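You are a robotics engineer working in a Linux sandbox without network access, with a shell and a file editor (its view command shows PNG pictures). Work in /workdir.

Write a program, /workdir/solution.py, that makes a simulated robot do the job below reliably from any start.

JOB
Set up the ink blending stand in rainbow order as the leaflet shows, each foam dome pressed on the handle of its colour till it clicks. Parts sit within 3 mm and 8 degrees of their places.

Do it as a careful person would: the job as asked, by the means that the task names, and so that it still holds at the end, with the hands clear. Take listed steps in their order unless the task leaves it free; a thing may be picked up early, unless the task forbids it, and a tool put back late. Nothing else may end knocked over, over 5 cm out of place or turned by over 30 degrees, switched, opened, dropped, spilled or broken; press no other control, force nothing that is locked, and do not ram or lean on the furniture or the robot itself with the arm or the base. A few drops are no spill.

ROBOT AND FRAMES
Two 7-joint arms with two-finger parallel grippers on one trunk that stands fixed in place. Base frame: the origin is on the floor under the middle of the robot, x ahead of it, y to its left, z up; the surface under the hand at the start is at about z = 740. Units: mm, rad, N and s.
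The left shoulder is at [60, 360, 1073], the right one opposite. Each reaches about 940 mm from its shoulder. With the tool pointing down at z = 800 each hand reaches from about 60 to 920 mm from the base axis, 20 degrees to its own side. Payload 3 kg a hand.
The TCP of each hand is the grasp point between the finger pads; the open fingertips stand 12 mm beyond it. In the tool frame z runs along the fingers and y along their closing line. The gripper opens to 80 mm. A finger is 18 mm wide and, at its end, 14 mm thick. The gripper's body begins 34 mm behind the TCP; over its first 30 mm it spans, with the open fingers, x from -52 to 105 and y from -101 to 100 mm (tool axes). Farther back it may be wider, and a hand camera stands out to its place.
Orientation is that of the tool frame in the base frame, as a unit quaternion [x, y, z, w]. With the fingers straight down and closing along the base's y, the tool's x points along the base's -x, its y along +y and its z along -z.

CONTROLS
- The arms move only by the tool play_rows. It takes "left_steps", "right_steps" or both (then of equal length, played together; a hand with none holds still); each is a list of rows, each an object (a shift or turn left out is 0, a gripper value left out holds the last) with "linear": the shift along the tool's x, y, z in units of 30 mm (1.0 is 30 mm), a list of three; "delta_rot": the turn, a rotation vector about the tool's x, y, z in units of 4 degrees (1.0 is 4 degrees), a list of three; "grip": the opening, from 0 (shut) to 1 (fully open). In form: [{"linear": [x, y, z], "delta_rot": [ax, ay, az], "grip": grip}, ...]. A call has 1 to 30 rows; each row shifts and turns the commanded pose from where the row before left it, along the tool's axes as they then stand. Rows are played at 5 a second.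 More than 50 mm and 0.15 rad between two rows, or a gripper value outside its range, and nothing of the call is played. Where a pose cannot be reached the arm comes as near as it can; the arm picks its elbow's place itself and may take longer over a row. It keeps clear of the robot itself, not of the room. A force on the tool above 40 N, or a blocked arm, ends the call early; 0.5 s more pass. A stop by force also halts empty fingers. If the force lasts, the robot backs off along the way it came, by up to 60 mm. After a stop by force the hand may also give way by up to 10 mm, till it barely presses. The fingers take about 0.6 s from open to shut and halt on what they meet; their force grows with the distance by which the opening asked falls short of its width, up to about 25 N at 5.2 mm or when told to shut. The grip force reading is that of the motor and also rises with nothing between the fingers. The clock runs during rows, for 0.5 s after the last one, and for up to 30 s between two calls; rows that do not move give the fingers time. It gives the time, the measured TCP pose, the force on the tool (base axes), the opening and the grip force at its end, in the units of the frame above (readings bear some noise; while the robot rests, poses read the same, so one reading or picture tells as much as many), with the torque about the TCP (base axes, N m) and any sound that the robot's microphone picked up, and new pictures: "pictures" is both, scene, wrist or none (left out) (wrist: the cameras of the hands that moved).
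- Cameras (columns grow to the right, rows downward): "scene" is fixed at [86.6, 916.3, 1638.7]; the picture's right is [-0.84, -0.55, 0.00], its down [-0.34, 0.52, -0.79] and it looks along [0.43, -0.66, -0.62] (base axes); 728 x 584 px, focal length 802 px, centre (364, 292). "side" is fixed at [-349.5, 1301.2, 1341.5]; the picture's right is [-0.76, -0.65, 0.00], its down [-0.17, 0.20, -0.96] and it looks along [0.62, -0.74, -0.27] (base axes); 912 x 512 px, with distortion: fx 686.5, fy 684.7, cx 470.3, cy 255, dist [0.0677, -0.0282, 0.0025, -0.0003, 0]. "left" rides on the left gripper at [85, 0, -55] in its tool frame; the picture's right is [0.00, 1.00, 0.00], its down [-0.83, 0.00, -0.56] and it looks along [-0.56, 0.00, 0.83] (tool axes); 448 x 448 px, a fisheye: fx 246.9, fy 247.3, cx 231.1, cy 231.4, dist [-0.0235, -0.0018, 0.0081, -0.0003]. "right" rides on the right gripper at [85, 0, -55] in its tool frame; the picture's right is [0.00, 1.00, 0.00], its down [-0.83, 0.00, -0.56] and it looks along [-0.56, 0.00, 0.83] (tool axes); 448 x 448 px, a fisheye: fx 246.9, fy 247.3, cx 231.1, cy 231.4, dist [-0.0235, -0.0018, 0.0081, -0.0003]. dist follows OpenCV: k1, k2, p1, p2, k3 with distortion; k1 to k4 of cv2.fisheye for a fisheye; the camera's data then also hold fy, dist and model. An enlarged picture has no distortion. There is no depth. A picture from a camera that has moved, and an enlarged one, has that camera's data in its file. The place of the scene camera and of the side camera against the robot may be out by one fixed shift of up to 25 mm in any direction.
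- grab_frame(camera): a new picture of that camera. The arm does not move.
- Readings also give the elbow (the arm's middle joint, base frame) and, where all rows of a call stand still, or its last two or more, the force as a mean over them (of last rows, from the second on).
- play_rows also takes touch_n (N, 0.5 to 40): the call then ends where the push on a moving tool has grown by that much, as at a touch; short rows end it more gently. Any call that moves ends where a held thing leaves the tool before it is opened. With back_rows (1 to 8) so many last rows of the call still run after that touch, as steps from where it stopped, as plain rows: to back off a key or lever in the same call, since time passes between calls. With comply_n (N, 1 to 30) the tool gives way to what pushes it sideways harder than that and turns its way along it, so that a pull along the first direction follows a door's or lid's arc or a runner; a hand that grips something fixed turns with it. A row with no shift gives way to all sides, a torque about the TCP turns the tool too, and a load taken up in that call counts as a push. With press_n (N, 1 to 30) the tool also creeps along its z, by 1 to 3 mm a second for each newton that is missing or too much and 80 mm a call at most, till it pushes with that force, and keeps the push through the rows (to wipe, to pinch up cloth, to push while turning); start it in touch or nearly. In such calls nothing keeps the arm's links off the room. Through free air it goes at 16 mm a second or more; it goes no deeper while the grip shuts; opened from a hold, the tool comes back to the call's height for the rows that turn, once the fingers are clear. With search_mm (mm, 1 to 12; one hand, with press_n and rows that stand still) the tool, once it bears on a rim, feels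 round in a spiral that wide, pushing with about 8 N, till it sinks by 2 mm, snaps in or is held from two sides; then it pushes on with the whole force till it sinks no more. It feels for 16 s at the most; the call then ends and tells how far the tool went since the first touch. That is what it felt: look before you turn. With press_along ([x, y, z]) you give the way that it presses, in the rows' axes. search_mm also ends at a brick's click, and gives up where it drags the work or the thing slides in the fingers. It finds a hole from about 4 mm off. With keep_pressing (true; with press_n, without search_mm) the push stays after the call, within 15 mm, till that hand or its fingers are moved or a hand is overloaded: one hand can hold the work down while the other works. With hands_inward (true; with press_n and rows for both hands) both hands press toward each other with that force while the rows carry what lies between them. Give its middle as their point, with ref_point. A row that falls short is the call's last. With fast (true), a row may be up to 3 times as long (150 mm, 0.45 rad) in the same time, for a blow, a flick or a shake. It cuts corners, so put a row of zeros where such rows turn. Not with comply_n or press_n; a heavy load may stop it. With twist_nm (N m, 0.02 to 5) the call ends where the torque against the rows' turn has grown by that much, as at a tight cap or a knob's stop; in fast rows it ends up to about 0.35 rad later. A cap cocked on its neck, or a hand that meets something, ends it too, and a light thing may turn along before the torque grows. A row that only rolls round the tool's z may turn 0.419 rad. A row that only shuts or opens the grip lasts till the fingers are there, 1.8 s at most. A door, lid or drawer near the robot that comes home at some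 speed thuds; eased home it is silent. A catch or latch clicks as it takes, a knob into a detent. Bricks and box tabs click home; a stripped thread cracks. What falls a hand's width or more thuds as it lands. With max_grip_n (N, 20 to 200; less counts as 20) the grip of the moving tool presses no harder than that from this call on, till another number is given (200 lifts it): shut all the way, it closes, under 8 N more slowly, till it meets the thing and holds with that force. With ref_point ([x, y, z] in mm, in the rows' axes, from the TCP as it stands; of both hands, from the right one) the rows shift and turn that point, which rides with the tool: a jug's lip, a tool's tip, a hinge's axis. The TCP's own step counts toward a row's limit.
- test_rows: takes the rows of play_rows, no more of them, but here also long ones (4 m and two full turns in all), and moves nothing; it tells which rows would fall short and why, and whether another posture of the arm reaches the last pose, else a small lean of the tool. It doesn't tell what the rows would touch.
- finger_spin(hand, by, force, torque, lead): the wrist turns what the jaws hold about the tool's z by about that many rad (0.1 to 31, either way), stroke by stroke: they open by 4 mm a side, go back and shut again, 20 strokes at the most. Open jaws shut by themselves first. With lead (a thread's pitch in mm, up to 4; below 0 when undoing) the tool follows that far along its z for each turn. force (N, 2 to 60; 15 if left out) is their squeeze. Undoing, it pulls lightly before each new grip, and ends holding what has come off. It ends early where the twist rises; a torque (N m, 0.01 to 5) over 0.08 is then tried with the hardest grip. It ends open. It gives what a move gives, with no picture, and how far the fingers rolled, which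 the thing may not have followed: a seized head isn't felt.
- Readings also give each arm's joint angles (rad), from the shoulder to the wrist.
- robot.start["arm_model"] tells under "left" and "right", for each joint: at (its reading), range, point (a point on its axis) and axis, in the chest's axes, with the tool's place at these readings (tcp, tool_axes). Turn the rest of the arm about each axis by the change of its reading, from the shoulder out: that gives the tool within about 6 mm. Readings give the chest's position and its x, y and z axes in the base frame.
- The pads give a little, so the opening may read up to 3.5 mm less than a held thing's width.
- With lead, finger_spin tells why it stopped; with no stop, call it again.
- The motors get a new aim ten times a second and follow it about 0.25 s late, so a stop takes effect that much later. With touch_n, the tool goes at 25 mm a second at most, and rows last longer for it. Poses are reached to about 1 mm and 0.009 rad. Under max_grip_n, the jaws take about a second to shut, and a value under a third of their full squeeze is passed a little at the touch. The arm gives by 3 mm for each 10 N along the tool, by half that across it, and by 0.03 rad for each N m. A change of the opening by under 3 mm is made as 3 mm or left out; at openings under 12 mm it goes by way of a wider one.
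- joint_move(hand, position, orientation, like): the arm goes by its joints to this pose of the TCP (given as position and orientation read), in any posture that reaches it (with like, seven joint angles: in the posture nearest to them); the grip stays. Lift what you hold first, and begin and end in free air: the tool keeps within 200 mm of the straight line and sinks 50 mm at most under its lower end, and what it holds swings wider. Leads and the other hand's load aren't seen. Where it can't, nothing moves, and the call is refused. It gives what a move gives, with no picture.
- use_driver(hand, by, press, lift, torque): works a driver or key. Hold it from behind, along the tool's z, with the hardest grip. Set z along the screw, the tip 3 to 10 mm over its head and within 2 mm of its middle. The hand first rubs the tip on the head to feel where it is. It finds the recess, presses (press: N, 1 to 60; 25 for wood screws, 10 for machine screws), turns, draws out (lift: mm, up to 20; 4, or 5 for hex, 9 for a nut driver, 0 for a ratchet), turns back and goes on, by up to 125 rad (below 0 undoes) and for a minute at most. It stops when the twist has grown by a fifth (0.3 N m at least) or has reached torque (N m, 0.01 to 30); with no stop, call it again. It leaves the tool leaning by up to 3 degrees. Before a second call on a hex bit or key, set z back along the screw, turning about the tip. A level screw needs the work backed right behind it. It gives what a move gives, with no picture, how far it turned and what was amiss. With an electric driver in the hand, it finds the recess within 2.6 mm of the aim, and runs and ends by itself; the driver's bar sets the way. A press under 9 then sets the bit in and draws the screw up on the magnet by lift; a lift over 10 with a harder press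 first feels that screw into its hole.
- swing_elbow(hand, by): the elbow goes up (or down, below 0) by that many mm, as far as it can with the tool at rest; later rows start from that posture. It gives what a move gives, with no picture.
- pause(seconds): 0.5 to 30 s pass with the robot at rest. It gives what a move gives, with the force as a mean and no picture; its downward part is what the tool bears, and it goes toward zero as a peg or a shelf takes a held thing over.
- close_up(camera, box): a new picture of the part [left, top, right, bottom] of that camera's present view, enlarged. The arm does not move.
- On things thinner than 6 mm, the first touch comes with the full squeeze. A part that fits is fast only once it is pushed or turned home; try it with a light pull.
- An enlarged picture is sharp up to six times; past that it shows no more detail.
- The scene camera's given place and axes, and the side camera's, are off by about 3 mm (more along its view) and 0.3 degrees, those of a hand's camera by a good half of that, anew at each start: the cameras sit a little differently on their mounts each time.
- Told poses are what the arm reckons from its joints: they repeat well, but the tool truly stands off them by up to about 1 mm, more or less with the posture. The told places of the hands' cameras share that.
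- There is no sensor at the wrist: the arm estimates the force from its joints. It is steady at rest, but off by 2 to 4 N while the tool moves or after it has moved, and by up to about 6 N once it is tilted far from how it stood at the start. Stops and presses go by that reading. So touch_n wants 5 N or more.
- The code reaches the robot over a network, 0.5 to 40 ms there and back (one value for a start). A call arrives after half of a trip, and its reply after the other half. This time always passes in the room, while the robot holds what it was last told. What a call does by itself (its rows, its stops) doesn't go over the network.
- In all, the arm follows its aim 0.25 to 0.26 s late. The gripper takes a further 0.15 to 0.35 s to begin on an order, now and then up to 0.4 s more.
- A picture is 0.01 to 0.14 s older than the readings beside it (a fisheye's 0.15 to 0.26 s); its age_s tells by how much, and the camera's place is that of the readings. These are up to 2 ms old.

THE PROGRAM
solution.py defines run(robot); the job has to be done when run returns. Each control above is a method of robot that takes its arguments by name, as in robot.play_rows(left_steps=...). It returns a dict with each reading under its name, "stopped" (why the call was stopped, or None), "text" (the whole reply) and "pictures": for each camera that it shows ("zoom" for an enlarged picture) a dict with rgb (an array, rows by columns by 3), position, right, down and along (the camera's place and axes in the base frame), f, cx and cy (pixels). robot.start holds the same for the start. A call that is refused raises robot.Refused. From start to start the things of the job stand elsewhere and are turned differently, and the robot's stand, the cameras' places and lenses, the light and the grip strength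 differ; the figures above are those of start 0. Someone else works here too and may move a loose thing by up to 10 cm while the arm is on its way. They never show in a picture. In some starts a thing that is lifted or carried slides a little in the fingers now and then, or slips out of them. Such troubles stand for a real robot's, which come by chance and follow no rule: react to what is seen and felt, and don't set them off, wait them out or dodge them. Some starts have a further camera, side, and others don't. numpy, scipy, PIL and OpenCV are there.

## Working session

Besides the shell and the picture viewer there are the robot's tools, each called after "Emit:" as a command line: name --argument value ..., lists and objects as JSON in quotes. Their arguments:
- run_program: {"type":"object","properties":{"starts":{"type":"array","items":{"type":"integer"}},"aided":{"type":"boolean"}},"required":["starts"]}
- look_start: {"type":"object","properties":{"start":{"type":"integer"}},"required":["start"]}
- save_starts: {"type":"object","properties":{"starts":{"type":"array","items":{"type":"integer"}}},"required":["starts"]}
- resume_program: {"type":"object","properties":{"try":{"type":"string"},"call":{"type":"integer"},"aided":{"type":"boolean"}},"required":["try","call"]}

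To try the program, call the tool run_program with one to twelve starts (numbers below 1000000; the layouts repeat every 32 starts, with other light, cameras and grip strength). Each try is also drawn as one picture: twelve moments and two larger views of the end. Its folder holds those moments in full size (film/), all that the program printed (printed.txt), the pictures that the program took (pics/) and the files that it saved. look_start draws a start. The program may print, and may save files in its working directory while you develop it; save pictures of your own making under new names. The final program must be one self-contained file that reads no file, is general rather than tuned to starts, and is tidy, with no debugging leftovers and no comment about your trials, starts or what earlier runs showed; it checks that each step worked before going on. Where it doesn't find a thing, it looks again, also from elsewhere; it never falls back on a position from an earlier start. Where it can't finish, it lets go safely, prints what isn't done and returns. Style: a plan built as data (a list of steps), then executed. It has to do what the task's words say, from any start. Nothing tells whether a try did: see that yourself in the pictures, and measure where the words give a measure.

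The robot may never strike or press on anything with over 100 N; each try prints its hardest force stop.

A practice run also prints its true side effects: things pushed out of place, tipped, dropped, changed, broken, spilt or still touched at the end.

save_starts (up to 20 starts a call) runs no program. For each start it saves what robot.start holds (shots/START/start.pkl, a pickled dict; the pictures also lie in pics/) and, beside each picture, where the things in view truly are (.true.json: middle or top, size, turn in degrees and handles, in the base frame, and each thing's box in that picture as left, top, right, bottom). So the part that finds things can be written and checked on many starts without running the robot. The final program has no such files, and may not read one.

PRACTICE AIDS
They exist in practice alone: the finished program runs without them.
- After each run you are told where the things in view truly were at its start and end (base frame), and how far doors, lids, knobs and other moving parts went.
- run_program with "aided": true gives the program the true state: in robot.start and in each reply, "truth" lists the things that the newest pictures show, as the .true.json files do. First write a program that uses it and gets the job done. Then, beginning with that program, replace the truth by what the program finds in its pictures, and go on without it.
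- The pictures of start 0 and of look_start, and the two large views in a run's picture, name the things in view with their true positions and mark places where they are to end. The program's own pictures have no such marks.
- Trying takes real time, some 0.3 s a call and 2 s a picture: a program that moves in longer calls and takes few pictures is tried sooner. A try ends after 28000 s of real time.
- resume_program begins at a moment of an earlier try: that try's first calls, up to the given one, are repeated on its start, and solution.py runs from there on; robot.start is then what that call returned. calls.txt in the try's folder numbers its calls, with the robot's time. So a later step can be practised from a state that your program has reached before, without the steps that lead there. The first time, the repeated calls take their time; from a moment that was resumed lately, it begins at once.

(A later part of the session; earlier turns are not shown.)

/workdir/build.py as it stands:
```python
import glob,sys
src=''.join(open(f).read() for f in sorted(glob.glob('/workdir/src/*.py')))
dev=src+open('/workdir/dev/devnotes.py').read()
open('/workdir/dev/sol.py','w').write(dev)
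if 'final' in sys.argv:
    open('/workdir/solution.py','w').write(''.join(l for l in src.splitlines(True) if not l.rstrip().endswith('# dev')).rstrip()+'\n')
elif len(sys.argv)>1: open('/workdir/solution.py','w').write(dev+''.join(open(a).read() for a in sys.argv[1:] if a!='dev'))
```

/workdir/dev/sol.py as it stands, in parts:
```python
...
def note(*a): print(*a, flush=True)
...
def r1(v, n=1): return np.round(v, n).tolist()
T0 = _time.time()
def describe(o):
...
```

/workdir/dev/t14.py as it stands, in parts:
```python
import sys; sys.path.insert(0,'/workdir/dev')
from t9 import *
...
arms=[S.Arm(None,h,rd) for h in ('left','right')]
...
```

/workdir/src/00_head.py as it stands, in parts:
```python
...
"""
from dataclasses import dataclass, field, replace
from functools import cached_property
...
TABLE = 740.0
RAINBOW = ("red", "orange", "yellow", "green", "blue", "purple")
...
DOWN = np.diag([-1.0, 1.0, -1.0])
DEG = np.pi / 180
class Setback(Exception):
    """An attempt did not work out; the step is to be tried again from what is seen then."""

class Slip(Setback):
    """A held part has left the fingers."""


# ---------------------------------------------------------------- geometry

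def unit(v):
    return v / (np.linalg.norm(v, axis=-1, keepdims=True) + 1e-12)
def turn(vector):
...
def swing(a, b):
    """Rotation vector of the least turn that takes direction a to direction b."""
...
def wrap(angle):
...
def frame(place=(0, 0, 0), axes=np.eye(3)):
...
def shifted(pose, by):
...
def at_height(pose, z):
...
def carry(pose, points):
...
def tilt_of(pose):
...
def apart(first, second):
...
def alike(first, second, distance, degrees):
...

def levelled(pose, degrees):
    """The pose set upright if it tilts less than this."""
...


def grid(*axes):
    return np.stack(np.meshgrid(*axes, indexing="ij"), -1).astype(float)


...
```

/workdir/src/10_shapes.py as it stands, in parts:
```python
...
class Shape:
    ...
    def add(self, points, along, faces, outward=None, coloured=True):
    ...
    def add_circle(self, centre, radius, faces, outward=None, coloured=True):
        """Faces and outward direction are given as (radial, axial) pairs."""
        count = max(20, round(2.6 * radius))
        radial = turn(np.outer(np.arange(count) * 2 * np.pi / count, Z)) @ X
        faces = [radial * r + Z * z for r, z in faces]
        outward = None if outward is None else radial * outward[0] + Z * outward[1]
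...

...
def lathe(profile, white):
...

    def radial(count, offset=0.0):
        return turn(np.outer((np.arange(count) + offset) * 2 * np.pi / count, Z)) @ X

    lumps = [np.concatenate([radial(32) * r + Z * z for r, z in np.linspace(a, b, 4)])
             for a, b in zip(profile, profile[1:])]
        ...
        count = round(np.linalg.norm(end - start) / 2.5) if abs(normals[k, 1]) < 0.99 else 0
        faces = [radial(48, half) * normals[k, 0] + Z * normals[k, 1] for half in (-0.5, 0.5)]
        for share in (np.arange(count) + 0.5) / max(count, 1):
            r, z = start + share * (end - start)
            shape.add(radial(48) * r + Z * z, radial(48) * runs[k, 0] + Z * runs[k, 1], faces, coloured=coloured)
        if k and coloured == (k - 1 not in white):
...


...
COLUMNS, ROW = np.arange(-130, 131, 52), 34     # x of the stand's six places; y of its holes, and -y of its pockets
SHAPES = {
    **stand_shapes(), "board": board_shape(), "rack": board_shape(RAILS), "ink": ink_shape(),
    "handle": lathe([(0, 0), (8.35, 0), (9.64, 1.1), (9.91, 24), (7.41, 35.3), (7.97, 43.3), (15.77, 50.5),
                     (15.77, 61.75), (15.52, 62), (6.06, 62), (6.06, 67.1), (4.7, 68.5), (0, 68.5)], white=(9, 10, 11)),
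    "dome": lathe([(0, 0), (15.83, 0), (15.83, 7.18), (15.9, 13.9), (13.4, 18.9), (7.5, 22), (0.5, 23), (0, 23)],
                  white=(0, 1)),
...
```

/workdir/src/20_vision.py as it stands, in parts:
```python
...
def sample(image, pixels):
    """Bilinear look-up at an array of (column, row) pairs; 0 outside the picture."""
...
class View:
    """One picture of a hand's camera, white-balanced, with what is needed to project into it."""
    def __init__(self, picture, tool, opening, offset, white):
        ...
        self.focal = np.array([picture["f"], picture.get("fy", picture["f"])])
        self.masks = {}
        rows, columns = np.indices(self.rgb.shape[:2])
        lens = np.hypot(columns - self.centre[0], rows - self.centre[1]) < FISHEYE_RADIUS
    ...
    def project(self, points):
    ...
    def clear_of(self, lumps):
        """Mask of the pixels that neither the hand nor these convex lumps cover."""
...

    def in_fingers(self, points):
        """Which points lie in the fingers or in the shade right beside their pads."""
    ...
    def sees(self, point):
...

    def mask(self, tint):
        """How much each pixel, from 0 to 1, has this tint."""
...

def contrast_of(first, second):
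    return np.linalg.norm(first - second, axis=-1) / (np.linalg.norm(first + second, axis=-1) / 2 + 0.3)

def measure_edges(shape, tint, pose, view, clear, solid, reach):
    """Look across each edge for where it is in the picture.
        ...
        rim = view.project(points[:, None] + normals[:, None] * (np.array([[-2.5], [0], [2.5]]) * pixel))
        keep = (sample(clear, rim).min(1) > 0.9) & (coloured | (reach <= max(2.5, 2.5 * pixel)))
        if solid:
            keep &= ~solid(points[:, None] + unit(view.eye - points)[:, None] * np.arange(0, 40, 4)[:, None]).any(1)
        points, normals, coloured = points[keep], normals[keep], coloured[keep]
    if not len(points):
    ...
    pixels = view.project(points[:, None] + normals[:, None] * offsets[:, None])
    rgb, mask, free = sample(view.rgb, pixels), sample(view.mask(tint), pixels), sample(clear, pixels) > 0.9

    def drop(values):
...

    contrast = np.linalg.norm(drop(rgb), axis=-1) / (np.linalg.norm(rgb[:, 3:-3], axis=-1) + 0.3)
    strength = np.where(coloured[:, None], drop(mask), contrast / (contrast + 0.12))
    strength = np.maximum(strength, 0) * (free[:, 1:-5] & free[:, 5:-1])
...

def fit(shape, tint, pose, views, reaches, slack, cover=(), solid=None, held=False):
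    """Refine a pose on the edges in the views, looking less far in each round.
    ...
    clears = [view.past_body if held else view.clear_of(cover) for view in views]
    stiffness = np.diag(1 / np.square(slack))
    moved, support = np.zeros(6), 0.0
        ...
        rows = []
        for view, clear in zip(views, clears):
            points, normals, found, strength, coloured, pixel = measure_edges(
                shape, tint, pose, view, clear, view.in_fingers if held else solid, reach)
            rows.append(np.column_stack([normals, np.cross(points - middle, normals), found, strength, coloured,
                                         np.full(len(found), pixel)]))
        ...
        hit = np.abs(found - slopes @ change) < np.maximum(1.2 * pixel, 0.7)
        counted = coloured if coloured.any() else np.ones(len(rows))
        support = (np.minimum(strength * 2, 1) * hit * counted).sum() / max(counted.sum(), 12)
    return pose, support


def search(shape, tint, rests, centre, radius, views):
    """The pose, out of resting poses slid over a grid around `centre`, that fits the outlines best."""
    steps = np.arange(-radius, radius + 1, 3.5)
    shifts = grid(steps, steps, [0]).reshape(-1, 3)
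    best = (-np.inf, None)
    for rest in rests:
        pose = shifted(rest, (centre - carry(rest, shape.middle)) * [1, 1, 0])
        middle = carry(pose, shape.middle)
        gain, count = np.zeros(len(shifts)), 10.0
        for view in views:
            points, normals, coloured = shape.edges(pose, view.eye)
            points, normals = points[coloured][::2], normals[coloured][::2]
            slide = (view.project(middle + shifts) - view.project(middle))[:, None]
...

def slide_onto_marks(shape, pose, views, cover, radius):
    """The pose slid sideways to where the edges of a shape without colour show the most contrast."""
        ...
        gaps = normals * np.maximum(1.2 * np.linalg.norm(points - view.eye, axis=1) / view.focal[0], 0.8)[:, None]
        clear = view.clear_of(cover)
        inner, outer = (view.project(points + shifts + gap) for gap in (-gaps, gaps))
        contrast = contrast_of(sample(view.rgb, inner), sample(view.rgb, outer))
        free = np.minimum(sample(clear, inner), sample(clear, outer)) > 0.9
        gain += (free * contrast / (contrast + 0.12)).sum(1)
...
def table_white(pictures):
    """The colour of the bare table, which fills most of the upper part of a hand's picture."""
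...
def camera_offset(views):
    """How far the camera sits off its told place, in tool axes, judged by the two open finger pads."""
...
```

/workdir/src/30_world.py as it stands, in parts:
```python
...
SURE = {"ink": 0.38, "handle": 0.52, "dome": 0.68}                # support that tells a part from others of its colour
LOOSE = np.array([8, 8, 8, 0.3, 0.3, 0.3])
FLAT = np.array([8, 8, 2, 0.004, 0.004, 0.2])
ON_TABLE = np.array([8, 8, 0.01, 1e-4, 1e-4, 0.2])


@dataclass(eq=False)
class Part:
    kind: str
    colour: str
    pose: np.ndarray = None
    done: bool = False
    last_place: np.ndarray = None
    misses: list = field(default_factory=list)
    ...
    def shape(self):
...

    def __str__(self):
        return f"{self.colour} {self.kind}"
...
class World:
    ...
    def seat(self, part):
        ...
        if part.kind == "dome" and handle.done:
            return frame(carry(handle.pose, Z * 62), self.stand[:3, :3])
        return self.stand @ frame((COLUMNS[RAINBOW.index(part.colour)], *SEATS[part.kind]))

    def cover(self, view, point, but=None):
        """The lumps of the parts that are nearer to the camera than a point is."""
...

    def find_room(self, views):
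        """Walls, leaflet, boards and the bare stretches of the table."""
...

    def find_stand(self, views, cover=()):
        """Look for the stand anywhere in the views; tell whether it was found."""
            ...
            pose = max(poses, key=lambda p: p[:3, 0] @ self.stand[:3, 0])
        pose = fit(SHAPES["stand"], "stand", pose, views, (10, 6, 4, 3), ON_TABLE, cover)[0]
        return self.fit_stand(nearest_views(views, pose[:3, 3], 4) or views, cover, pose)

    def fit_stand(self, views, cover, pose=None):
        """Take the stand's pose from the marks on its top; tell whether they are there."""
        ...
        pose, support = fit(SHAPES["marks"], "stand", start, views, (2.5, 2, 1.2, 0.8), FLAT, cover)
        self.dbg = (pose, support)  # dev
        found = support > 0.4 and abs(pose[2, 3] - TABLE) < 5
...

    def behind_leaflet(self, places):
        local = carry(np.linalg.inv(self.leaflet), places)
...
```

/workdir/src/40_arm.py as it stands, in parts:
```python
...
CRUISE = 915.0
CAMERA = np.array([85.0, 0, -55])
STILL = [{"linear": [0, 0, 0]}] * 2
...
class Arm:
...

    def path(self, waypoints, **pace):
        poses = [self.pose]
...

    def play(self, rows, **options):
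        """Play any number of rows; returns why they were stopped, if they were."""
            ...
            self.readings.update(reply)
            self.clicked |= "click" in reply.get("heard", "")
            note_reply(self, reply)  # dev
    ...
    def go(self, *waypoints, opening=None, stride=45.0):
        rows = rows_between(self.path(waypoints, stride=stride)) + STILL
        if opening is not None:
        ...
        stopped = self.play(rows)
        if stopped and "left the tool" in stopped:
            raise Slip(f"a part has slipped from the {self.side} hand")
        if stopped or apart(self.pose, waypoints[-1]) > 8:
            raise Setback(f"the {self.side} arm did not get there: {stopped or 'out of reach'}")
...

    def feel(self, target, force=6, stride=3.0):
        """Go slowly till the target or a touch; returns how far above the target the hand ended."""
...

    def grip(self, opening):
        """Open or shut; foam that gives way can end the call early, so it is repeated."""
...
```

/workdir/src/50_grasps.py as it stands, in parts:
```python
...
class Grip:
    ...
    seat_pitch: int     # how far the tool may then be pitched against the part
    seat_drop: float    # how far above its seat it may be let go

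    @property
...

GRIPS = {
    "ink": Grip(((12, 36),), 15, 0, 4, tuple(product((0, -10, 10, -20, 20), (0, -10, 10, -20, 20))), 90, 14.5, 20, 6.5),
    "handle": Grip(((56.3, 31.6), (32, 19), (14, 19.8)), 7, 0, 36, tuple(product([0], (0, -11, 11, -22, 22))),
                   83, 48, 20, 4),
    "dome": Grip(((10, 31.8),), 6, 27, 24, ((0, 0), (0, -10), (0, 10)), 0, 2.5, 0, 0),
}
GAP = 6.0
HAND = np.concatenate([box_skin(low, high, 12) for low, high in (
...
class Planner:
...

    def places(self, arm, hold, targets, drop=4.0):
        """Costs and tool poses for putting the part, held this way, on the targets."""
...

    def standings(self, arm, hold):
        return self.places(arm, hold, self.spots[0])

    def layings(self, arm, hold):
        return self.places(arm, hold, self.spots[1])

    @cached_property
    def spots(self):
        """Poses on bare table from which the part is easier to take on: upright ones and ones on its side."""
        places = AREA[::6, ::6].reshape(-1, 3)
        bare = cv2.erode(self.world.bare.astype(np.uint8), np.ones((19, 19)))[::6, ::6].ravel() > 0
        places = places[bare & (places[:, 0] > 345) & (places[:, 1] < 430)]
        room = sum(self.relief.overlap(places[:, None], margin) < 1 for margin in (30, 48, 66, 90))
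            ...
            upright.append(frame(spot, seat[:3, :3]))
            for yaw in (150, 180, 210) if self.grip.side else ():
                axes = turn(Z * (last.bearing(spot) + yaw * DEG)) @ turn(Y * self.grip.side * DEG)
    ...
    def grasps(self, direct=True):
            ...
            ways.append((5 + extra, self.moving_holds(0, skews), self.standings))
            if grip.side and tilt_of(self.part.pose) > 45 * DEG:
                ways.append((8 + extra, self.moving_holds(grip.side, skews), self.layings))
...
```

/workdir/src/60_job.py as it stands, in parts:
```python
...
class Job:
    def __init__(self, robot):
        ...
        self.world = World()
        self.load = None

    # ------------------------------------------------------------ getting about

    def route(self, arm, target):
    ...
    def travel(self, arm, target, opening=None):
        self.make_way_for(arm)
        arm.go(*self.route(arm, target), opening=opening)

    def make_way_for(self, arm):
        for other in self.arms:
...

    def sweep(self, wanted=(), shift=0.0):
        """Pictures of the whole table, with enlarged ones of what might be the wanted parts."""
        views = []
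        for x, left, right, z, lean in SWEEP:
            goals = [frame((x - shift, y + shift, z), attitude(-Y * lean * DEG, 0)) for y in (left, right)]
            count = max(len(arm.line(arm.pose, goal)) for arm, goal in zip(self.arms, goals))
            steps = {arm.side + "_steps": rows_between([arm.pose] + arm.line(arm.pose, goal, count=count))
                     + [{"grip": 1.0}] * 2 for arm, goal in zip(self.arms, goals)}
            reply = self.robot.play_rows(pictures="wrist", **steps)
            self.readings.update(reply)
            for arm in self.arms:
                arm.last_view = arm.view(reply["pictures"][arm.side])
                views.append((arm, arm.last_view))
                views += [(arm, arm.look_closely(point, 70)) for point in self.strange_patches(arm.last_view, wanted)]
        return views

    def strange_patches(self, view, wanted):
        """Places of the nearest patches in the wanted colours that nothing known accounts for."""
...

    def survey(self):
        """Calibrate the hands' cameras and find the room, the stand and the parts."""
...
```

```bash
cd /workdir && python3 - <<'E'
def sub(p,*pairs):
    s=open(p).read()
    for a,b in pairs:
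        if isinstance(a,tuple): a=s[s.index(a[0]):s.index(a[1],s.index(a[0]))]
        assert s.count(a)==1,(p,a,s.count(a))
        s=s.replace(a,b)
    open(p,'w').write(s)
open('/workdir/dev/edit.py','w').write('''def sub(p,*pairs):
    p='/workdir/src/'+p
    s=open(p).read()
    for a,b in pairs:
        if isinstance(a,tuple): a=s[s.index(a[0]):s.index(a[1],s.index(a[0])) if a[1] else None]
        assert s.count(a)==1,(p,a,s.count(a))
        s=s.replace(a,b)
    open(p,'w').write(s)
''')
E
cat > /tmp/e1.py <<'E'
import sys; sys.path.insert(0,'/workdir/dev')
from edit import sub
sub('00_head.py',
('from dataclasses import','from copy import copy\nfrom dataclasses import'),
('''class Slip(Setback):
    """A held part has left the fingers."""


''',''),
(('def levelled(','def grid('),'''def pointed(pose, axis):
    """The pose swung about its origin till its z points along an axis."""
    return frame(pose[:3, 3], turn(swing(pose[:3, 2], axis)) @ pose[:3, :3])


def leant(pose, pivot, lean):
    """The pose turned about a point of its own by a rotation vector in its own axes."""
    return pose @ frame(pivot, turn(lean)) @ frame(-pivot)


def around(count, offset=0.0):
    """Level directions, evenly spread."""
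    return turn(np.outer((np.arange(count) + offset) * 2 * np.pi / count, Z)) @ X


'''))
sub('10_shapes.py',
('''        count = max(20, round(2.6 * radius))
        radial = turn(np.outer(np.arange(count) * 2 * np.pi / count, Z)) @ X
''','''        radial = around(max(20, round(2.6 * radius)))
'''),
('''    def radial(count, offset=0.0):
        return turn(np.outer((np.arange(count) + offset) * 2 * np.pi / count, Z)) @ X

''',''),
('[radial(32) * r','[around(32) * r'),('[radial(48, half)','[around(48, half)'),
('shape.add(radial(48) * r + Z * z, radial(48) * runs','shape.add(around(48) * r + Z * z, around(48) * runs'))
sub('20_vision.py',
('''        self.masks = {}
''','''        self.masks, self.solid = {}, None
'''),
('''    def in_fingers(self''','''    def hiding(self, cover, solid=None):
        """This view without what some lumps cover, and without the points that `solid` tells to be buried."""
        view = copy(self)
        view.open, view.solid = self.clear_of(cover), solid
        return view

    def of_held(self):
        """This view for a part that is between the fingers."""
        view = copy(self)
        view.open, view.solid = self.past_body, self.in_fingers
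        return view

    def in_fingers(self'''),
('def measure_edges(shape, tint, pose, view, clear, solid, reach):','def measure_edges(shape, tint, pose, view, reach):'),
('sample(clear, rim)','sample(view.open, rim)'),
('''        if solid:
            keep &= ~solid(points[:, None] + unit(view.eye - points)[:, None] * np.arange(0, 40, 4)[:, None]).any(1)
''','''        if view.solid:
            sight = points[:, None] + unit(view.eye - points)[:, None] * np.arange(0, 40, 4)[:, None]
            keep &= ~view.solid(sight).any(1)
'''),
('sample(clear, pixels) > 0.9','sample(view.open, pixels) > 0.9'),
(('def fit(','    stiffness ='),'''def fit(shape, tint, pose, views, reaches, slack):
    """Refine a pose on the edges in the views, looking less far in each round.

    `slack` tells how far (three shifts, three turns) the pose may be off. Returns the pose and its support:
    the share of the edges (of the coloured ones, if it has any) that are where it puts them.
    """
'''),
(('        for view, clear in zip(views, clears):','            rows.append('),'''        for view in views:
            points, normals, found, strength, coloured, pixel = measure_edges(shape, tint, pose, view, reach)
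'''),
('''np.ones(len(rows))
        support = (np.minimum(strength * 2, 1) * hit * counted).sum() / max(counted.sum(), 12)
    return pose, support
''','''np.ones(len(rows))
        support = (np.minimum(strength * 2, 1) * hit * counted).sum() / max(counted.sum(), 12 if coloured.any() else 50)
    return pose, support


def best_fit(shape, tint, starts, view, reaches, likely):
    """Of the fits from several starts the one whose edges agree most closely; `likely` is an axis that is favoured."""
    def merit(result):
        _, _, found, strength, coloured, _ = measure_edges(shape, tint, result[0], view, 0.8)
        hits = np.minimum(strength * 2, 1) * np.exp(-(found / 0.35) ** 2)
        return (hits[coloured].sum() / max(coloured.sum(), 12) + (hits[~coloured] - 0.3).sum() / 40
                + 0.08 * (unit(result[0][:3, 2]) @ likely > np.cos(7 * DEG)))

    return max((fit(shape, tint, start, [view], reaches, LOOSE) for start in starts), key=merit)
'''),
('def slide_onto_marks(shape, pose, views, cover, radius):','def slide_onto_marks(shape, pose, views, radius):'),
('''        clear = view.clear_of(cover)
''',''),
('np.minimum(sample(clear, inner), sample(clear, outer))','np.minimum(sample(view.open, inner), sample(view.open, outer))'),
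('''def contrast_of(''','''LOOSE = np.array([8, 8, 8, 0.3, 0.3, 0.3])
FLAT = np.array([8, 8, 2, 0.004, 0.004, 0.2])
ON_TABLE = np.array([8, 8, 0.01, 1e-4, 1e-4, 0.2])
FINE = (3, 2, 2, 1.2, 1.2, 0.8)


def contrast_of('''),
('''    contrast = np.linalg.norm(drop(rgb), axis=-1) / (np.linalg.norm(rgb[:, 3:-3], axis=-1) + 0.3)
''','''    contrast = np.linalg.norm(drop(rgb), axis=-1) / (np.linalg.norm(rgb[:, 3:-3], axis=-1) + 0.3)
'''))
sub('30_world.py',
(('LOOSE = np.array','\n\n@dataclass'),''),
('''    done: bool = False
''','''    done: bool = False          # it sits in its seat
    clicked: bool = False       # a dome that has been pressed home
'''),
('''    def __str__(self):''','''    def respun(self, pose, like):
        """A round part's turn about its axis does not show, so it is kept as it is in another pose."""
        return pose if self.kind == "ink" else pointed(frame(pose[:3, 3], like[:3, :3]), unit(pose[:3, 2]))

    def leanings(self, pose):
        """Starts for a fit near a pose; a dome's outline is too round to lead from one tilt to another."""
        leans = around(6) * 22 * DEG if self.kind == "dome" else []
        return [pose] + [leant(pose, self.shape.middle, lean) for lean in leans]

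    def __str__(self):'''),
('''            return frame(carry(handle.pose, Z * 62), self.stand[:3, :3])
''','''            return frame(carry(handle.pose, Z * 68.5) - Z * 6.5, self.stand[:3, :3])
'''),
(('    def cover(self','    def find_room'),'''    def clear_view(self, view, point, but=None, lumps=()):
        """The view without what lies before a point: wood, these lumps, and all parts but one."""
        distance = np.linalg.norm(point - view.eye)
        cover = [lump for other in self.others(but) for lump in other.lumps(1.06)
                 if np.linalg.norm(lump.mean(0) - view.eye) < distance and np.linalg.norm(other.middle - point) < 170]
        return view.hiding(cover + list(lumps), self.in_wood)

'''),
('def find_stand(self, views, cover=()):','def find_stand(self, views):'),
('(10, 6, 4, 3), ON_TABLE, cover)[0]','(10, 6, 4, 3), ON_TABLE)[0]'),
('or views, cover, pose)','or views, pose)'),
(('    def fit_stand(','        self.dbg'),'''    def fit_stand(self, views, guess):
        """Take the stand's pose from the marks on its top; tell whether they are there."""
        start = slide_onto_marks(SHAPES["marks"], at_height(guess, TABLE), views, 8)
        pose, support = fit(SHAPES["marks"], "stand", start, views, (2.5, 2, 1.2, 0.8), FLAT)
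'''),
('''    def behind_leaflet(''','''    def is_seated(self, part):
        error = np.linalg.inv(self.seat(part)) @ part.pose
        yaw = abs(wrap(4 * np.arctan2(error[1, 0], error[0, 0]))) / 4 if part.kind == "ink" else 0
        rise = {"ink": 2.5, "handle": 3.0, "dome": 4.2}[part.kind]
        return np.linalg.norm(error[:2, 3]) < 3 and abs(error[2, 3]) < rise and max(tilt_of(error), yaw) < 7 * DEG

    def loose_near(self, point, radius, but):
        """The parts that are not in their seats and lie near a point, the nearest first."""
        distances = {part: np.linalg.norm((part.middle - point)[:2]) for part in self.others(but) if not part.done}
        return sorted((part for part in distances if distances[part] < radius), key=distances.get)

    def behind_leaflet('''))
sub('40_arm.py',
('''CAMERA = np''','''SINKING = 18.0      # mm a row on the way down to the things, slow enough for a force stop to be gentle
CAMERA = np'''),
(('    def path(self','    def play('),'''    def path(self, waypoints, stride, angle=0.13, sinking=SINKING):
        poses = [self.pose]
        for waypoint in waypoints:
            sinks = waypoint[2, 3] < min(poses[-1][2, 3], CRUISE) - 3
            poses += self.line(poses[-1], waypoint, min(stride, sinking) if sinks else stride, angle)
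        return poses

    def can_follow(self, waypoints):
        rows = rows_between(self.path(waypoints, 400, 0.6, 400))
        return "every row is in reach" in self.robot.test_rows(**{self.side + "_steps": rows})

'''),
('''self.clicked |= "click" in reply.get("heard", "")''','''self.clicked |= any(sound in str(reply.get("heard")) for sound in ("snap", "click"))'''),
('self.path(waypoints, stride=stride)','self.path(waypoints, stride)'),
('''        if stopped and "left the tool" in stopped:
            raise Slip(f"a part has slipped from the {self.side} hand")
''',''),
(('    def feel(','    def grip('),'''    def feel(self, target, stride=3.0):
        """Go slowly till the target or a touch; returns how far above the target the hand ended."""
        self.play(rows_between(self.path([target], stride)), touch_n=7)
        return self.pose[2, 3] - target[2, 3]

'''))
sub('50_grasps.py',
('''    seat_drop: float    # how far above its seat it may be let go
''','''    seat_drop: float    # how far above its seat the fingers may be held up
    rim: float          # how far above its seat it first meets it
    caught: float       # how far above its seat it is so well in that it may be let go
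'''),
(('GRIPS = {','GAP ='),'''GRIPS = {
    "ink": Grip(((12, 36),), 15, 0, 4, tuple(product((0, -10, 10, -20, 20), repeat=2)), 90, 14.5, 20, 5.5, 8, 5.2),
    "handle": Grip(((56.3, 31.6), (32, 19), (14, 19.8)), 7, 0, 36, tuple(product([0], (0, -11, 11, -22, 22))),
                   83, 48, 20, 4, 20, 12),
    "dome": Grip(((10, 31.7),), 4, 22, 24, ((0, 0), (0, -10), (0, 10)), 90, 2.5, 20, 4, 8, 5),
}
'''),
('''    def standings(self, arm, hold):
        return self.places(arm, hold, self.spots[0])

    def layings(self, arm, hold):
        return self.places(arm, hold, self.spots[1])
''','''    def standings(self, arm, hold):
        return self.places(arm, hold, self.spots[0], 4 if self.part.kind == "handle" else 12)

    def layings(self, arm, hold):
        return self.places(arm, hold, self.spots[1], 8)

    def seat_is_free(self):
        """Whether the part can be brought into its seat at all."""
        taken = self.world.loose_near(self.world.seat(self.part)[:3, 3], 34, self.part)
        return not taken and any(len(self.seatings(arm, hold)[0])
                                 for (hold, *_), arm in product(self.seating_holds(), self.arms))
'''),
('def places(self, arm, hold, targets, drop=4.0):','def places(self, arm, hold, targets, drop):'),
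(' in (150, 180, 210) if self.grip.side else ():',' in (150, 180, 210):'),
('if grip.side and tilt_of(self.part.pose) > 45 * DEG:','if tilt_of(self.part.pose) > 45 * DEG:'))
sub('60_job.py',
(('RIM = {','\n\n@dataclass'),'''NUDGES = (0.0, -1.1, 1.1, -2.0, 2.0)                # where to aim in turn along the tool's x, which sight tells least well
'''),
('''        self.load = None

    # ---''','''        self.load = None
        self.last_arm = self.arms[0]

    # ---'''),
('''        self.make_way_for(arm)
        arm.go(*self.route(arm, target), opening=opening)
''','''        self.make_way_for(arm)
        self.last_arm = arm
        arm.go(*self.route(arm, target), opening=opening)
'''),
(('    def sweep(','    def strange_patches'),'''    def sweep(self, wanted=(), shift=0.0):
        """Pictures of the whole table, with enlarged ones of what might be the wanted parts."""
        views = []
        for x, left, right, z, lean in SWEEP:
            goals = [frame((x - shift, y + shift, z), attitude(-Y * lean * DEG, 0)) for y in (left, right)]
            count = max(len(arm.line(arm.pose, goal)) for arm, goal in zip(self.arms, goals))
            steps = {arm.side + "_steps": rows_between([arm.pose] + arm.line(arm.pose, goal, count=count)) + STILL
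                     for arm, goal in zip(self.arms, goals)}
            reply = self.robot.play_rows(pictures="wrist", **steps)
            self.readings.update(reply)
            for arm in self.arms:
                arm.last_view = arm.view(reply["pictures"][arm.side])
                views.append((arm, arm.last_view))
                views += [(arm, arm.look_closely(point, 70)) for point in self.strange_patches(arm.last_view, wanted)]
        return views

'''),
(('    def survey(self)',None),'''    def find_stand(self):
        """Look all over the table for the stand."""
        for shift in (40, -25):
            self.park()
            if self.world.find_stand([view for _, view in self.sweep(shift=shift)]):
                return
        raise Setback("the stand is not to be seen")

    def hunt(self, part):
        """Look for a lost part: around where it last was, and then all over the table."""
        if part.last_place is not None:
            arm = min(self.arms, key=lambda arm: np.linalg.norm(part.last_place - arm.shoulder))
            self.travel(arm, self.inside(arm, frame((*part.last_place[:2], 990), DOWN)), 80)
            view = arm.look()
            views = [view] + [arm.look_closely(point, 70) for point in self.strange_patches(view, [part])]
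            self.world.find_parts([part], views, upset=True)
        for shift in (0, 40):
            if part.pose is None:
                self.park()
                wanted = [p for p in self.world.parts if p.pose is None]
                self.world.find_parts(wanted, [view for _, view in self.sweep(wanted, shift)], upset=True)
        if part.pose is None:
            raise Setback(f"the {part} is not to be seen")
        note("    hunted", part, r1(part.pose[:3, 3]), "tilt", r1(tilt_of(part.pose) / DEG), r1(part.dbg[1][:3], 2))  # dev

    def refit(self, part, view, pose, lumps=()):
        """Fit a part near a pose in one view; returns the pose and its support."""
        middle = carry(pose, part.shape.middle)
        view = self.world.clear_view(view, middle, part, lumps)
        found, support = best_fit(part.shape, part.colour, part.leanings(pose), view, FINE, Z)
        if support < 0.85:
            start = search(part.shape, part.colour, [pose], middle, 14, [view])
            found, support = best_fit(part.shape, part.colour, [found, *part.leanings(start)], view, (5, 4) + FINE, Z)
        return part.respun(found, pose), support

    def observe(self, arm, part):
        """Take the part's pose from an enlarged picture and tell so; if it is not there, search for it."""
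        view = arm.look_closely(part.middle, 55)
        pose, support = self.refit(part, view, part.pose)
        note("    seen", part, r1(pose[:3, 3]), "tilt", r1(tilt_of(pose) / DEG), "sup", r1(support, 2), "moved", r1(apart(pose, part.pose)))  # dev
        if support < 0.65:
            part.last_place = part.middle
            self.world.find_parts([part], [view, arm.look()], upset=True)
            if part.pose is None:
                self.hunt(part)
            return False
        part.pose = pointed(pose, Z) if tilt_of(pose) < (7 if part.kind == "dome" else 3) * DEG else pose
        if np.linalg.norm(part.middle - self.world.seat(part)[:3, 3]) < 45 and self.check_stand(view):
            part.done = self.world.is_seated(part)
        return True

    def check_around(self, view, part):
        """Find the loose things near a part again if the view does not show them where they were."""
        for other in self.world.loose_near(part.middle, 240, part):
            if view.sees(other.middle) and not view.shows(other.colour, other.middle):
                last = other.pose
                self.world.find_parts([other], [view], upset=True)
                note("    neighbour", other, r1(last[:3, 3]), "->", None if other.pose is None else r1(other.pose[:3, 3]))  # dev
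                other.pose = last if other.pose is None else other.pose

    def check_stand(self, view):
        """Fit the stand between the parts; tell whether it is about where it was."""
        cover = [lump for part in self.world.others() for lump in part.lumps(1.1)
                 if np.linalg.norm(part.middle - self.world.stand[:3, 3]) < 330]
        before = self.world.stand  # dev
        found = self.world.fit_stand([view.hiding(cover + (self.load.lumps() if self.load else []))], self.world.stand)
        if not found or apart(before, self.world.stand) > 2.5: note("    stand", r1(self.world.dbg[0][:3, 3] - before[:3, 3]), "sup", r1(self.world.dbg[1], 2))  # dev
        return found

    def check_hold(self, view=None):
        """See how the held part sits in the fingers; foam is narrowed to their opening."""
        arm, part = self.load.arm, self.load.part
        view = (view or arm.look_closely(carry(self.load.pose, part.shape.middle), 50)).of_held()
        grip, before = GRIPS[part.kind], np.linalg.inv(self.load.hold)
        tool = view.tool @ np.diag([1, min((arm.width + 0.7) / grip.width, 1) if grip.squeeze else 1, 1, 1])
        likely = self.load.pose[:3, 2]
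        pose, support = best_fit(part.shape, part.colour, part.leanings(tool @ before), view, FINE, likely)
        if support < 0.85:
            starts = [tool @ frame(Z * slide, turn(Y * pitch * DEG)) @ before
                      for slide, pitch in product((0, 7), (0, -15, 15, -35, 35))]
            pose, support = best_fit(part.shape, part.colour, starts, view, (8, 6, 4) + FINE, likely)
        inside = np.linalg.inv(tool) @ pose
        note("    hold", r1(inside[:3, 3]), "axis", r1(inside[:2, 2] / DEG), "was", r1(before[:3, 3]), "sup", r1(support, 2), "w", arm.width)  # dev
        if support < 0.55 or arm.width < 8:
            if arm.width < 8 or grip.squeeze and not view.shows(part.colour, carry(view.tool, Z * 4)):
                part.last_place, self.load = arm.pose[:3, 3], None
                raise Setback(f"the {part} has left the fingers")
            raise Setback(f"the {part} is not in the fingers as it should be")
        self.load.hold = np.linalg.inv(part.respun(inside, before))

    def check_seat(self, view):
        """Fit what the held part goes into or onto."""
        part = self.load.part
        if part.kind != "dome":
            if not self.check_stand(view):
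                raise Setback("the stand cannot be made out")
            return
        handle = self.world.part("handle", part.colour)
        pose, support = self.refit(handle, view, handle.pose, self.load.lumps())
        note("    handle", r1(carry(np.linalg.inv(self.world.seat(handle)) @ pose, [[0, 0, 0], [0, 0, 62]])), "sup", r1(support, 2))  # dev
        if support < 0.6 or not alike(pose, handle.pose, 8, 10):
            handle.done = False
            raise Setback(f"the {handle} is not as it was left")
        handle.pose = pose

    def check_part(self, part, view):
        """Tell from an enlarged picture whether a part sits in its seat."""
        part.pose, support = self.refit(part, view, self.world.seat(part))
        part.done = support > 0.65 and self.world.is_seated(part)
        note("    result", part, part.done, r1((np.linalg.inv(self.world.seat(part)) @ part.pose)[:3, 3]), "tilt", r1(tilt_of(part.pose) / DEG), "sup", r1(support, 2))  # dev

    # ------------------------------------------------------------ handling

    def planner(self, part, lumps=()):
        return Planner(self.world, self.arms, part, lumps)

    def choose_grasp(self, part, direct):
        option = self.first_in_reach(self.planner(part).grasps(direct))
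        if option is None:
            raise NoWay(f"there is no way to take the {part}")
        note("    grasp", describe(option))  # dev
        return option

    def approach(self, part, direct):
        """Bring the open hand just over the part, looking at it from high up and from near.

        Returns the grasp, or None if the part turns out to sit in its seat.
        """
        option, height = self.choose_grasp(part, direct), HIGH
        for _ in range(8):
            arm, aimed, before = option.arm, option.pose, part.pose
            self.travel(arm, shifted(aimed, Z * height), option.opening)
            if height == HIGH:
                self.check_around(arm.look(), part)
            seen = self.observe(arm, part)
            if part.done:
                return None
            if height == LOW:
                steady = seen and alike(before, part.pose, 6, 10)
                grasp = steady and self.planner(part).follow(option, part.pose @ np.linalg.inv(before))
                if grasp:
                    return grasp
                arm.go(shifted(arm.pose, Z * (HIGH - LOW)))
            option = self.choose_grasp(part, direct)
            height = LOW if seen and option.arm is arm and alike(option.pose, aimed, 30, 29) else HIGH
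        raise Setback(f"the {part} cannot be made out well")

    def pick(self, part, grasp):
        """Take the part that the open hand stands over, and lift it."""
        arm = grasp.arm
        part.misses.append(grasp.pose)
        arm.settle(shifted(grasp.pose, Z * (LOW - 6)))
        if arm.feel(grasp.pose) > 2.5:
            raise Setback(f"the fingers met something on their way to the {part}")
        arm.grip(GRIPS[part.kind].squeeze)
        note("    shut", arm.width, self.readings[arm.side + "_grasp_force"], "at", r1(arm.pose[:3, 3] - grasp.pose[:3, 3]))  # dev
        if arm.width < 12:
            arm.grip(grasp.opening)
            raise Setback(f"the fingers missed the {part}")
        self.load = Load(arm, part, np.linalg.inv(part.pose) @ arm.pose, arm.pose)
        part.pose, part.clicked = None, False
        arm.go(*[shifted(arm.pose, Z * up) for up in (5, 12, 22, 40)], at_height(arm.pose, CRUISE))
        self.check_hold()
        part.misses.pop()

    def choose_place(self, ways, arm, part, hold):
        """The best pose for the tool out of those that a method of the planner gives, or None."""
        costs, poses = ways(self.planner(part), arm, hold)
        costs = costs + effort(arm, poses)
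        option = self.first_in_reach([Option(costs[k], arm, poses[k]) for k in np.argsort(costs)])
        note("    place", ways.__name__, option and describe(option))  # dev
        return option and option.pose

    def let_go(self):
        arm, part = self.load.arm, self.load.part
        part.pose, self.load = self.load.pose, None
        arm.grip(max(arm.width, GRIPS[part.kind].width) + 8)
        arm.go(*[shifted(arm.pose, Z * up) for up in (5, 12, 24, 44)])

    def put_down(self, pose):
        """Set the held part down where this pose of the tool brings it."""
        arm, part, goal = self.load.arm, self.load.part, pose @ np.linalg.inv(self.load.hold)
        self.travel(arm, shifted(pose, Z * 30))
        self.check_hold()
        corrected = goal @ self.load.hold
        if not alike(corrected, pose, 12, 15):
            raise Setback(f"the {part} has slid in the fingers")
        arm.go(shifted(corrected, Z * 12), stride=10)
        arm.feel(shifted(corrected, -Z * 0.5), stride=2.5)
        self.let_go()
        part.pose = shifted(part.pose, Z * (TABLE - np.concatenate(part.lumps())[:, 2].min()))

    def line_up(self):
        """Hover over the seat till one picture shows the held part and its seat lined up; returns the tool's goal."""
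        load, arm, part = self.load, self.load.arm, self.load.part
        hover = GRIPS[part.kind].rim + 24
        for attempt in range(5):
            pose = self.choose_place(Planner.seatings, arm, part, load.hold)
            if pose is None:
                break
            seat = self.world.seat(part)
            pose = shifted(pose, Z * (seat - pose @ np.linalg.inv(load.hold))[2, 3])
            if attempt and alike(shifted(pose, Z * hover), arm.pose, 3, 2.5):
                return pose
            self.travel(arm, shifted(pose, Z * hover))
            view = arm.look_closely(seat[:3, 3] + Z * hover / 2, 62)
            self.check_hold(view)
            self.check_seat(view)
        raise Setback(f"the {part} cannot be lined up with its seat")

    def insert(self, pose):
        """Bring the held part into its seat, let go once it is caught there, and see how it sits."""
        arm, part, grip = self.load.arm, self.load.part, GRIPS[self.load.part.kind]
        self.travel(arm, at_height(pose, CRUISE))
        view = arm.look()
        if not self.check_stand(view):
            self.find_stand()
        self.check_around(view, replace(part, pose=self.world.seat(part)))
        arm.clicked = False
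        for nudge in NUDGES:
            pose = self.line_up()
            pose = shifted(pose, unit(pose[:3, 0] * [1, 1, 0]) * nudge)
            arm.settle(shifted(pose, Z * (grip.rim + 3)))
            short = arm.feel(shifted(pose, -Z * 0.5), stride=grip.rim / 6) - 0.5
            note("    down nudge", nudge, r1(arm.pose[:3, 3] - pose[:3, 3]), "F", self.readings[arm.side + "_wrist_force"], "click", arm.clicked, "w", arm.width)  # dev
            if short < grip.caught or arm.clicked:
                break
            arm.go(shifted(arm.pose, Z * 24), stride=8)
        else:
            raise Setback(f"the {part} does not go into its seat")
        self.let_go()
        part.clicked = arm.clicked
        view = arm.look_closely(part.middle, 62)
        self.check_stand(view)
        self.check_part(part, view)

    def deliver(self, direct):
        """Bring the held part to its seat or, if that cannot be, to a better place."""
        load = self.load
        ways = [(Planner.standings, self.put_down), (Planner.layings, self.put_down)]
        for rated, act in [(Planner.seatings, self.insert)] * direct + ways:
            pose = self.choose_place(rated, load.arm, load.part, load.hold)
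            if pose is not None:
                return act(pose)
        raise Setback(f"there is no place for the {load.part} as it is held")

    def move(self, part, direct):
        """Take a part one move on: to its seat if `direct` and that can be done, else to a free spot."""
        note(part, "" if direct else "ASIDE", "t", self.readings["time"], "real", round(_time.time() - T0))  # dev
        if part.pose is None:
            self.hunt(part)
        grasp = self.approach(part, direct)
        if grasp:
            self.pick(part, grasp)
            self.deliver(grasp.direct)

    def clear_around(self, point, part):
        """Move aside the nearest loose part that can be taken."""
        for other in self.world.loose_near(point, 150, part):
            if self.planner(other).grasps(False):
                return self.move(other, False)
        return None

    def rise(self):
        for arm in self.arms:
            if arm.pose[2, 3] < CRUISE - 5:
                arm.go(shifted(arm.pose, Z * 12), at_height(arm.pose, CRUISE))

    def recover(self, setback):
        """After a setback: raise the hands, and set down what is still held."""
        for attempt in range(5):
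            print(f"Setback: {setback}")
            try:
                self.rise()
                if self.load and attempt < 3:
                    self.check_hold()
                    self.deliver(False)
                elif self.load:
                    self.travel(self.load.arm, shifted(self.load.taken, Z * 30))
                    self.load.arm.feel(self.load.taken)
                    self.let_go()
                return
            except Setback as further:
                setback = further

    # ------------------------------------------------------------ steps

    def survey(self):
        """Calibrate the hands' cameras and find the room, the stand and the parts."""
        shots = self.sweep()
        for arm in self.arms:
            own = [view for taker, view in shots if taker is arm]
            arm.white = table_white([view.picture for view in own])
            arm.offset = camera_offset([View(v.picture, v.tool, v.opening, np.zeros(3), arm.white) for v in own])
        views = [View(view.picture, view.tool, view.opening, arm.offset, arm.white) for arm, view in shots]
        self.world.find_room(views)
        if not self.world.find_stand(views):
            self.find_stand()
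        self.world.find_parts(self.world.parts, views)

    def seat(self, kind, colour):
        """Bring a part into its seat, moving aside what is in the way."""
        part = self.world.part(kind, colour)
        for _ in range(5):
            if part.done or kind == "dome" and not self.world.part("handle", colour).done:
                return
            try:
                if not self.planner(part).seat_is_free():
                    self.clear_around(self.world.seat(part)[:3, 3], part)
                try:
                    self.move(part, True)
                except NoWay:
                    self.clear_around(part.middle, part)
            except Setback as setback:
                self.recover(setback)

    def keep_in_reach(self, kind, colour):
        """Move a part aside if it could hardly be taken once the handles stand in the stand."""
        part = self.world.part(kind, colour)
        if part.pose is not None and not part.done and apart(part.pose, self.world.stand) < 330:
            handles = [replace(handle, pose=self.world.seat(handle)) for handle in self.world.parts
                       if handle.kind == "handle" and (kind == "dome" or handle is not part)]
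            later = self.planner(part, [lump for handle in handles for lump in handle.lumps()]).grasps(False)
            now = self.planner(part).grasps(False)
            if now and (not later or later[0].cost > now[0].cost + 5):
                self.move(part, False)

    def press(self, colour):
        """Press a dome that sits on its stud with the shut fingers, harder each time, till it clicks."""
        dome = self.world.part("dome", colour)
        if not dome.done or dome.clicked:
            return
        hold = frame(Z * (23 + 12), DOWN)
        for arm in sorted(self.arms, key=lambda arm: arm is not self.last_arm):
            pose = self.choose_place(Planner.seatings, arm, dome, hold)
            if pose is not None:
                break
        else:
            raise Setback(f"there is no way to press the {dome}")
        self.travel(arm, shifted(pose, Z * 24))
        arm.grip(0)
        arm.go(shifted(pose, Z * 7))
        arm.clicked = False
        for force in (15, 23, 30, 30):
            arm.play(STILL * 2, press_n=force)
            note("    pressed", force, r1(arm.pose[:3, 3] - pose[:3, 3]), self.readings[arm.side + "_wrist_force"], arm.clicked)  # dev
            if arm.clicked:
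                break
        arm.go(shifted(pose, Z * 30), stride=10)
        note("    lifted", r1(arm.pose[:3, 3] - pose[:3, 3]))  # dev
        dome.clicked = arm.clicked
        if not dome.clicked:
            raise Setback(f"the {dome} has not clicked")

    def inspect(self):
        """Look from above at all that should be in the stand by now."""
        arm = self.last_arm
        self.travel(arm, self.inside(arm, frame((*self.world.stand[:2, 3], 990), DOWN) @ frame(-CAMERA * X)), 80)
        if not self.check_stand(arm.look()):
            self.find_stand()
            return
        for x, colour in zip(COLUMNS, RAINBOW):
            view = arm.look_closely(carry(self.world.stand, [x, 10, 55]), 75)
            ink, handle, dome = (self.world.part(kind, colour) for kind in SEATS)
            for part in (ink, dome if dome.done else handle):
                if part.done:
                    self.check_part(part, view)

    def park(self):
        for arm in self.arms:
            if not alike(arm.pose, arm.rest, 10, 10):
                arm.go(*self.route(arm, arm.rest), opening=None if self.load and self.load.arm is arm else 80)


def build_plan():
    """The leaflet's steps in their order; a step that finds its work done passes, so repeats only mend."""
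    inks = [("seat", "ink", colour) for colour in RAINBOW]
    handles = [("seat", "handle", colour) for colour in RAINBOW]
    domes = [step for colour in RAINBOW for step in (("seat", "dome", colour), ("press", colour))]
    room = [("keep_in_reach", kind, colour) for kind in ("dome", "handle") for colour in RAINBOW]
    return ([("survey",)] + inks * 2 + room + handles * 2 + domes * 2
            + [("inspect",)] + (inks + handles + domes) * 2 + [("park",)])


def run(robot):
    job = Job(robot)
    for step, *arguments in build_plan():
        try:
            getattr(job, step)(*arguments)
        except Setback as setback:
            job.recover(setback)
        if job.world.stand is None:
            break
    left = [str(part) for part in job.world.parts if not part.done or part.kind == "dome" and not part.clicked]
    print("Not done: " + ", ".join(left) if left else "All parts are in their places.")
'''))
sub('00_head.py',('''

# ---------------------------------------------------------------- geometry''','''

class NoWay(Setback):
    """The hand cannot get at a part."""


# ---------------------------------------------------------------- geometry'''))
sub('20_vision.py',('''    def mask(self, tint):''','''    def shows(self, tint, point):
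        """Whether the tint is within a few mm of where a point appears."""
        pixels = self.project(point + grid(*[np.arange(-6, 7, 3)] * 3).reshape(1, -1, 3))
        return sample(self.mask(tint), pixels).mean() > 0.08

    def mask(self, tint):'''))
E
python3 /tmp/e1.py && python3 build.py dev && python3 -c "import sys; sys.path.insert(0,'dev'); import sol" && cat dev/t14.py
```

```text
import sys; sys.path.insert(0,'/workdir/dev')
from t9 import *
rd={'left_position':[400,480,1030],'right_position':[400,-480,1030],'left_orientation':[0,1,0,0],'right_orientation':[0,1,0,0]}
arms=[S.Arm(None,h,rd) for h in ('left','right')]
def load(s):
    W=pickle.load(open('dev/world%d.pkl'%s,'rb'));T=truth(s)
    for p in W.parts:
        t=T.get((p.kind,p.colour))
        if p.pose is None: continue
        if (t['tilt']<3 if t else S.tilt_of(p.pose)<.25 and p.kind=='dome'):
            m=p.middle if not t else np.array(t['centre'])
            z=t['foot_top_z'][0] if t else W.floor_height(m[None])[0]
            p.pose=S.frame((m[0],m[1],z),S.turn(S.Z*np.arctan2(p.pose[1,0],p.pose[0,0])))
        elif t: p.pose=S.shifted(p.pose,np.array(t['centre'])-p.middle)
    return W
def show(p,g):
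    far=min(np.linalg.norm(p.middle-a.shoulder) for a in arms)
    if not g: return 'NONE %s %s far %d tilt %d'%(p,p.middle.round(),far,np.degrees(S.tilt_of(p.pose)))
    o=g[0];return '%s%s:%s c%.1f t%d o%d far%d'%(p.kind[0],p.colour[0],o.arm.side[0],o.cost,np.degrees(np.arccos(min(1,-o.pose[2,2]))),o.opening,far)
if __name__=='__main__':
  for s in map(int,sys.argv[1:]):
    W=load(s);out=[];t0=time.time()
    for kind in S.SEATS:
      for p in W.parts:
        if p.kind==kind and p.pose is not None:
            g=S.Planner(W,arms,p).grasps()
            if not g or g[0].cost>9: out.append(show(p,g))
      for p in W.parts:
        if p.kind==kind: p.pose=W.seat(p);p.done=True
    print(s,round(time.time()-t0),' | '.join(out),flush=True)
```

```bash
cd /workdir && wc -l src/*.py && python3 build.py dev && cat > dev/v1.py <<'E'
"""kinematic dry run of the plan on surveyed worlds"""
import sys; sys.path.insert(0,'/workdir/dev')
from t14 import *
S.note=lambda *a:None
class Dry(S.Job):
    def __init__(s,W):
        s.world=W; s.arms=arms; s.load=None; s.log=[]; s.last_arm=arms[0]; s.n=0
    def first_in_reach(s,o): return o[0] if o else None
    def survey(s): pass
    def inspect(s): pass
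    def park(s): pass
    def press(s,c):
        d=s.world.part('dome',c)
        if d.done and not d.clicked:
            d.clicked=any(s.choose_place(S.Planner.seatings,a,d,S.frame(S.Z*35,S.DOWN)) is not None for a in arms)
    def recover(s,e): s.log.append('!!'+str(e))
    def move(s,part,direct):
        if part.pose is None: part.pose=s.world.seat(part); part.done=True; s.log.append('lost '+str(part)); return
        g=s.choose_grasp(part,direct); s.n+=1
        hold=np.linalg.inv(part.pose)@g.pose; tilt=S.tilt_of(part.pose)/S.DEG; part.pose=None
        for w in [S.Planner.seatings]*g.direct+[S.Planner.standings,S.Planner.layings]:
            p=s.choose_place(w,g.arm,part,hold)
            if p is not None: break
        else: s.log.append('NOPLACE '+str(part)); p=g.pose
        part.pose=p@np.linalg.inv(hold)
        if w is S.Planner.seatings: part.pose=s.world.seat(part); part.done=True
        else: part.pose=S.shifted(part.pose,S.Z*(740-np.concatenate(part.lumps())[:,2].min()))
        if not part.done or g.cost>5: s.log.append('%s%s%s(%d):%s c%.0f t%d %s'%('' if direct else '*',part.kind[0],part.colour[0],tilt,g.arm.side[0],g.cost,np.degrees(np.arccos(min(1,-g.pose[2,2]))),w.__name__[:3]))
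if __name__=='__main__':
  for s in map(int,sys.argv[1:]):
    W=load(s); J=Dry(W); t0=time.time()
    for step,*a in S.build_plan():
        try: getattr(J,step)(*a)
        except S.Setback as e: J.recover(e)
    print(s,'%ds'%(time.time()-t0),J.n,'moves',' | '.join(J.log),'LEFT',[str(p) for p in W.parts if not p.done or p.kind=='dome' and not p.clicked],flush=True)
E
(python3 dev/t9.py 0 1 2 3 4 5 6 7 > /tmp/a.txt; python3 dev/v1.py 0 1 2 3 4 5 6 7 > /tmp/a2.txt 2>&1) & (python3 dev/t9.py 8 9 10 11 12 13 14 15 > /tmp/b.txt; python3 dev/v1.py 8 9 10 11 12 13 14 15 > /tmp/b2.txt 2>&1); wait; grep -h MISSING /tmp/a.txt /tmp/b.txt; cat /tmp/a2.txt /tmp/b2.txt
```

```text
  114 src/00_head.py
  157 src/10_shapes.py
  291 src/20_vision.py
  249 src/30_world.py
  141 src/40_arm.py
  187 src/50_grasps.py
  499 src/60_job.py
 1638 total
  MISSING yellow ink
0 43s 18 moves  LEFT []
1 59s 20 moves ib(0):r c11 t48 sta | ho(0):l c5 t0 sta | hp(0):l c12 t48 sta LEFT ['purple dome']
2 42s 20 moves hg(81):r c8 t22 sta | hp(0):l c7 t36 sta LEFT []
3 55s 19 moves hg(0):l c12 t48 sta LEFT []
4 35s 20 moves ho(0):l c7 t36 sta | hp(0):l c5 t0 sta LEFT []
5 42s 19 moves hp(0):l c16 t46 sta LEFT []
6 54s 22 moves ir(20):r c7 t9 sta | ho(84):l c8 t24 sta | hg(82):l c10 t13 lay | hg(83):l c8 t29 sta LEFT []
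7 91s 24 moves iy(0):r c13 t42 sta | ib(14):r c6 t8 sta | hg(82):l c10 t15 lay | hg(83):l c8 t29 sta | hp(0):l c6 t6 sta | db(0):l c12 t36 sta LEFT []
8 57s 21 moves iy(0):r c9 t42 sta | hg(82):l c8 t22 sta | hp(0):l c12 t48 sta LEFT []
9 47s 20 moves *hg(82):r c8 t24 sta | hp(0):l c5 t0 sta | dg(0):l c5 t20 sea | db(0):l c5 t20 sea LEFT []
10 70s 21 moves ib(0):r c18 t37 sta | ho(0):l c7 t36 sta | db(0):l c7 t12 sta LEFT []
11 51s 20 moves ir(0):r c15 t37 sta | hp(0):l c8 t42 sta | db(0):l c8 t23 sta LEFT ['purple dome']
12 49s 20 moves hg(85):l c8 t25 sta | do(25):l c7 t5 sta LEFT []
13 115s 23 moves iy(0):r c15 t20 sta | ho(82):r c13 t22 sta | hg(82):l c9 t2 lay | hg(83):l c8 t28 sta | hp(0):l c7 t23 sta | db(0):l c6 t19 sea LEFT []
14 64s 22 moves ho(82):l c8 t22 sta | hg(79):r c11 t6 lay | hg(83):l c8 t28 sta | dg(0):l c9 t36 sta LEFT []
15 56s 19 moves ir(15):r c10 t11 sta | lost yellow ink | ib(14):r c10 t7 sta LEFT []
```

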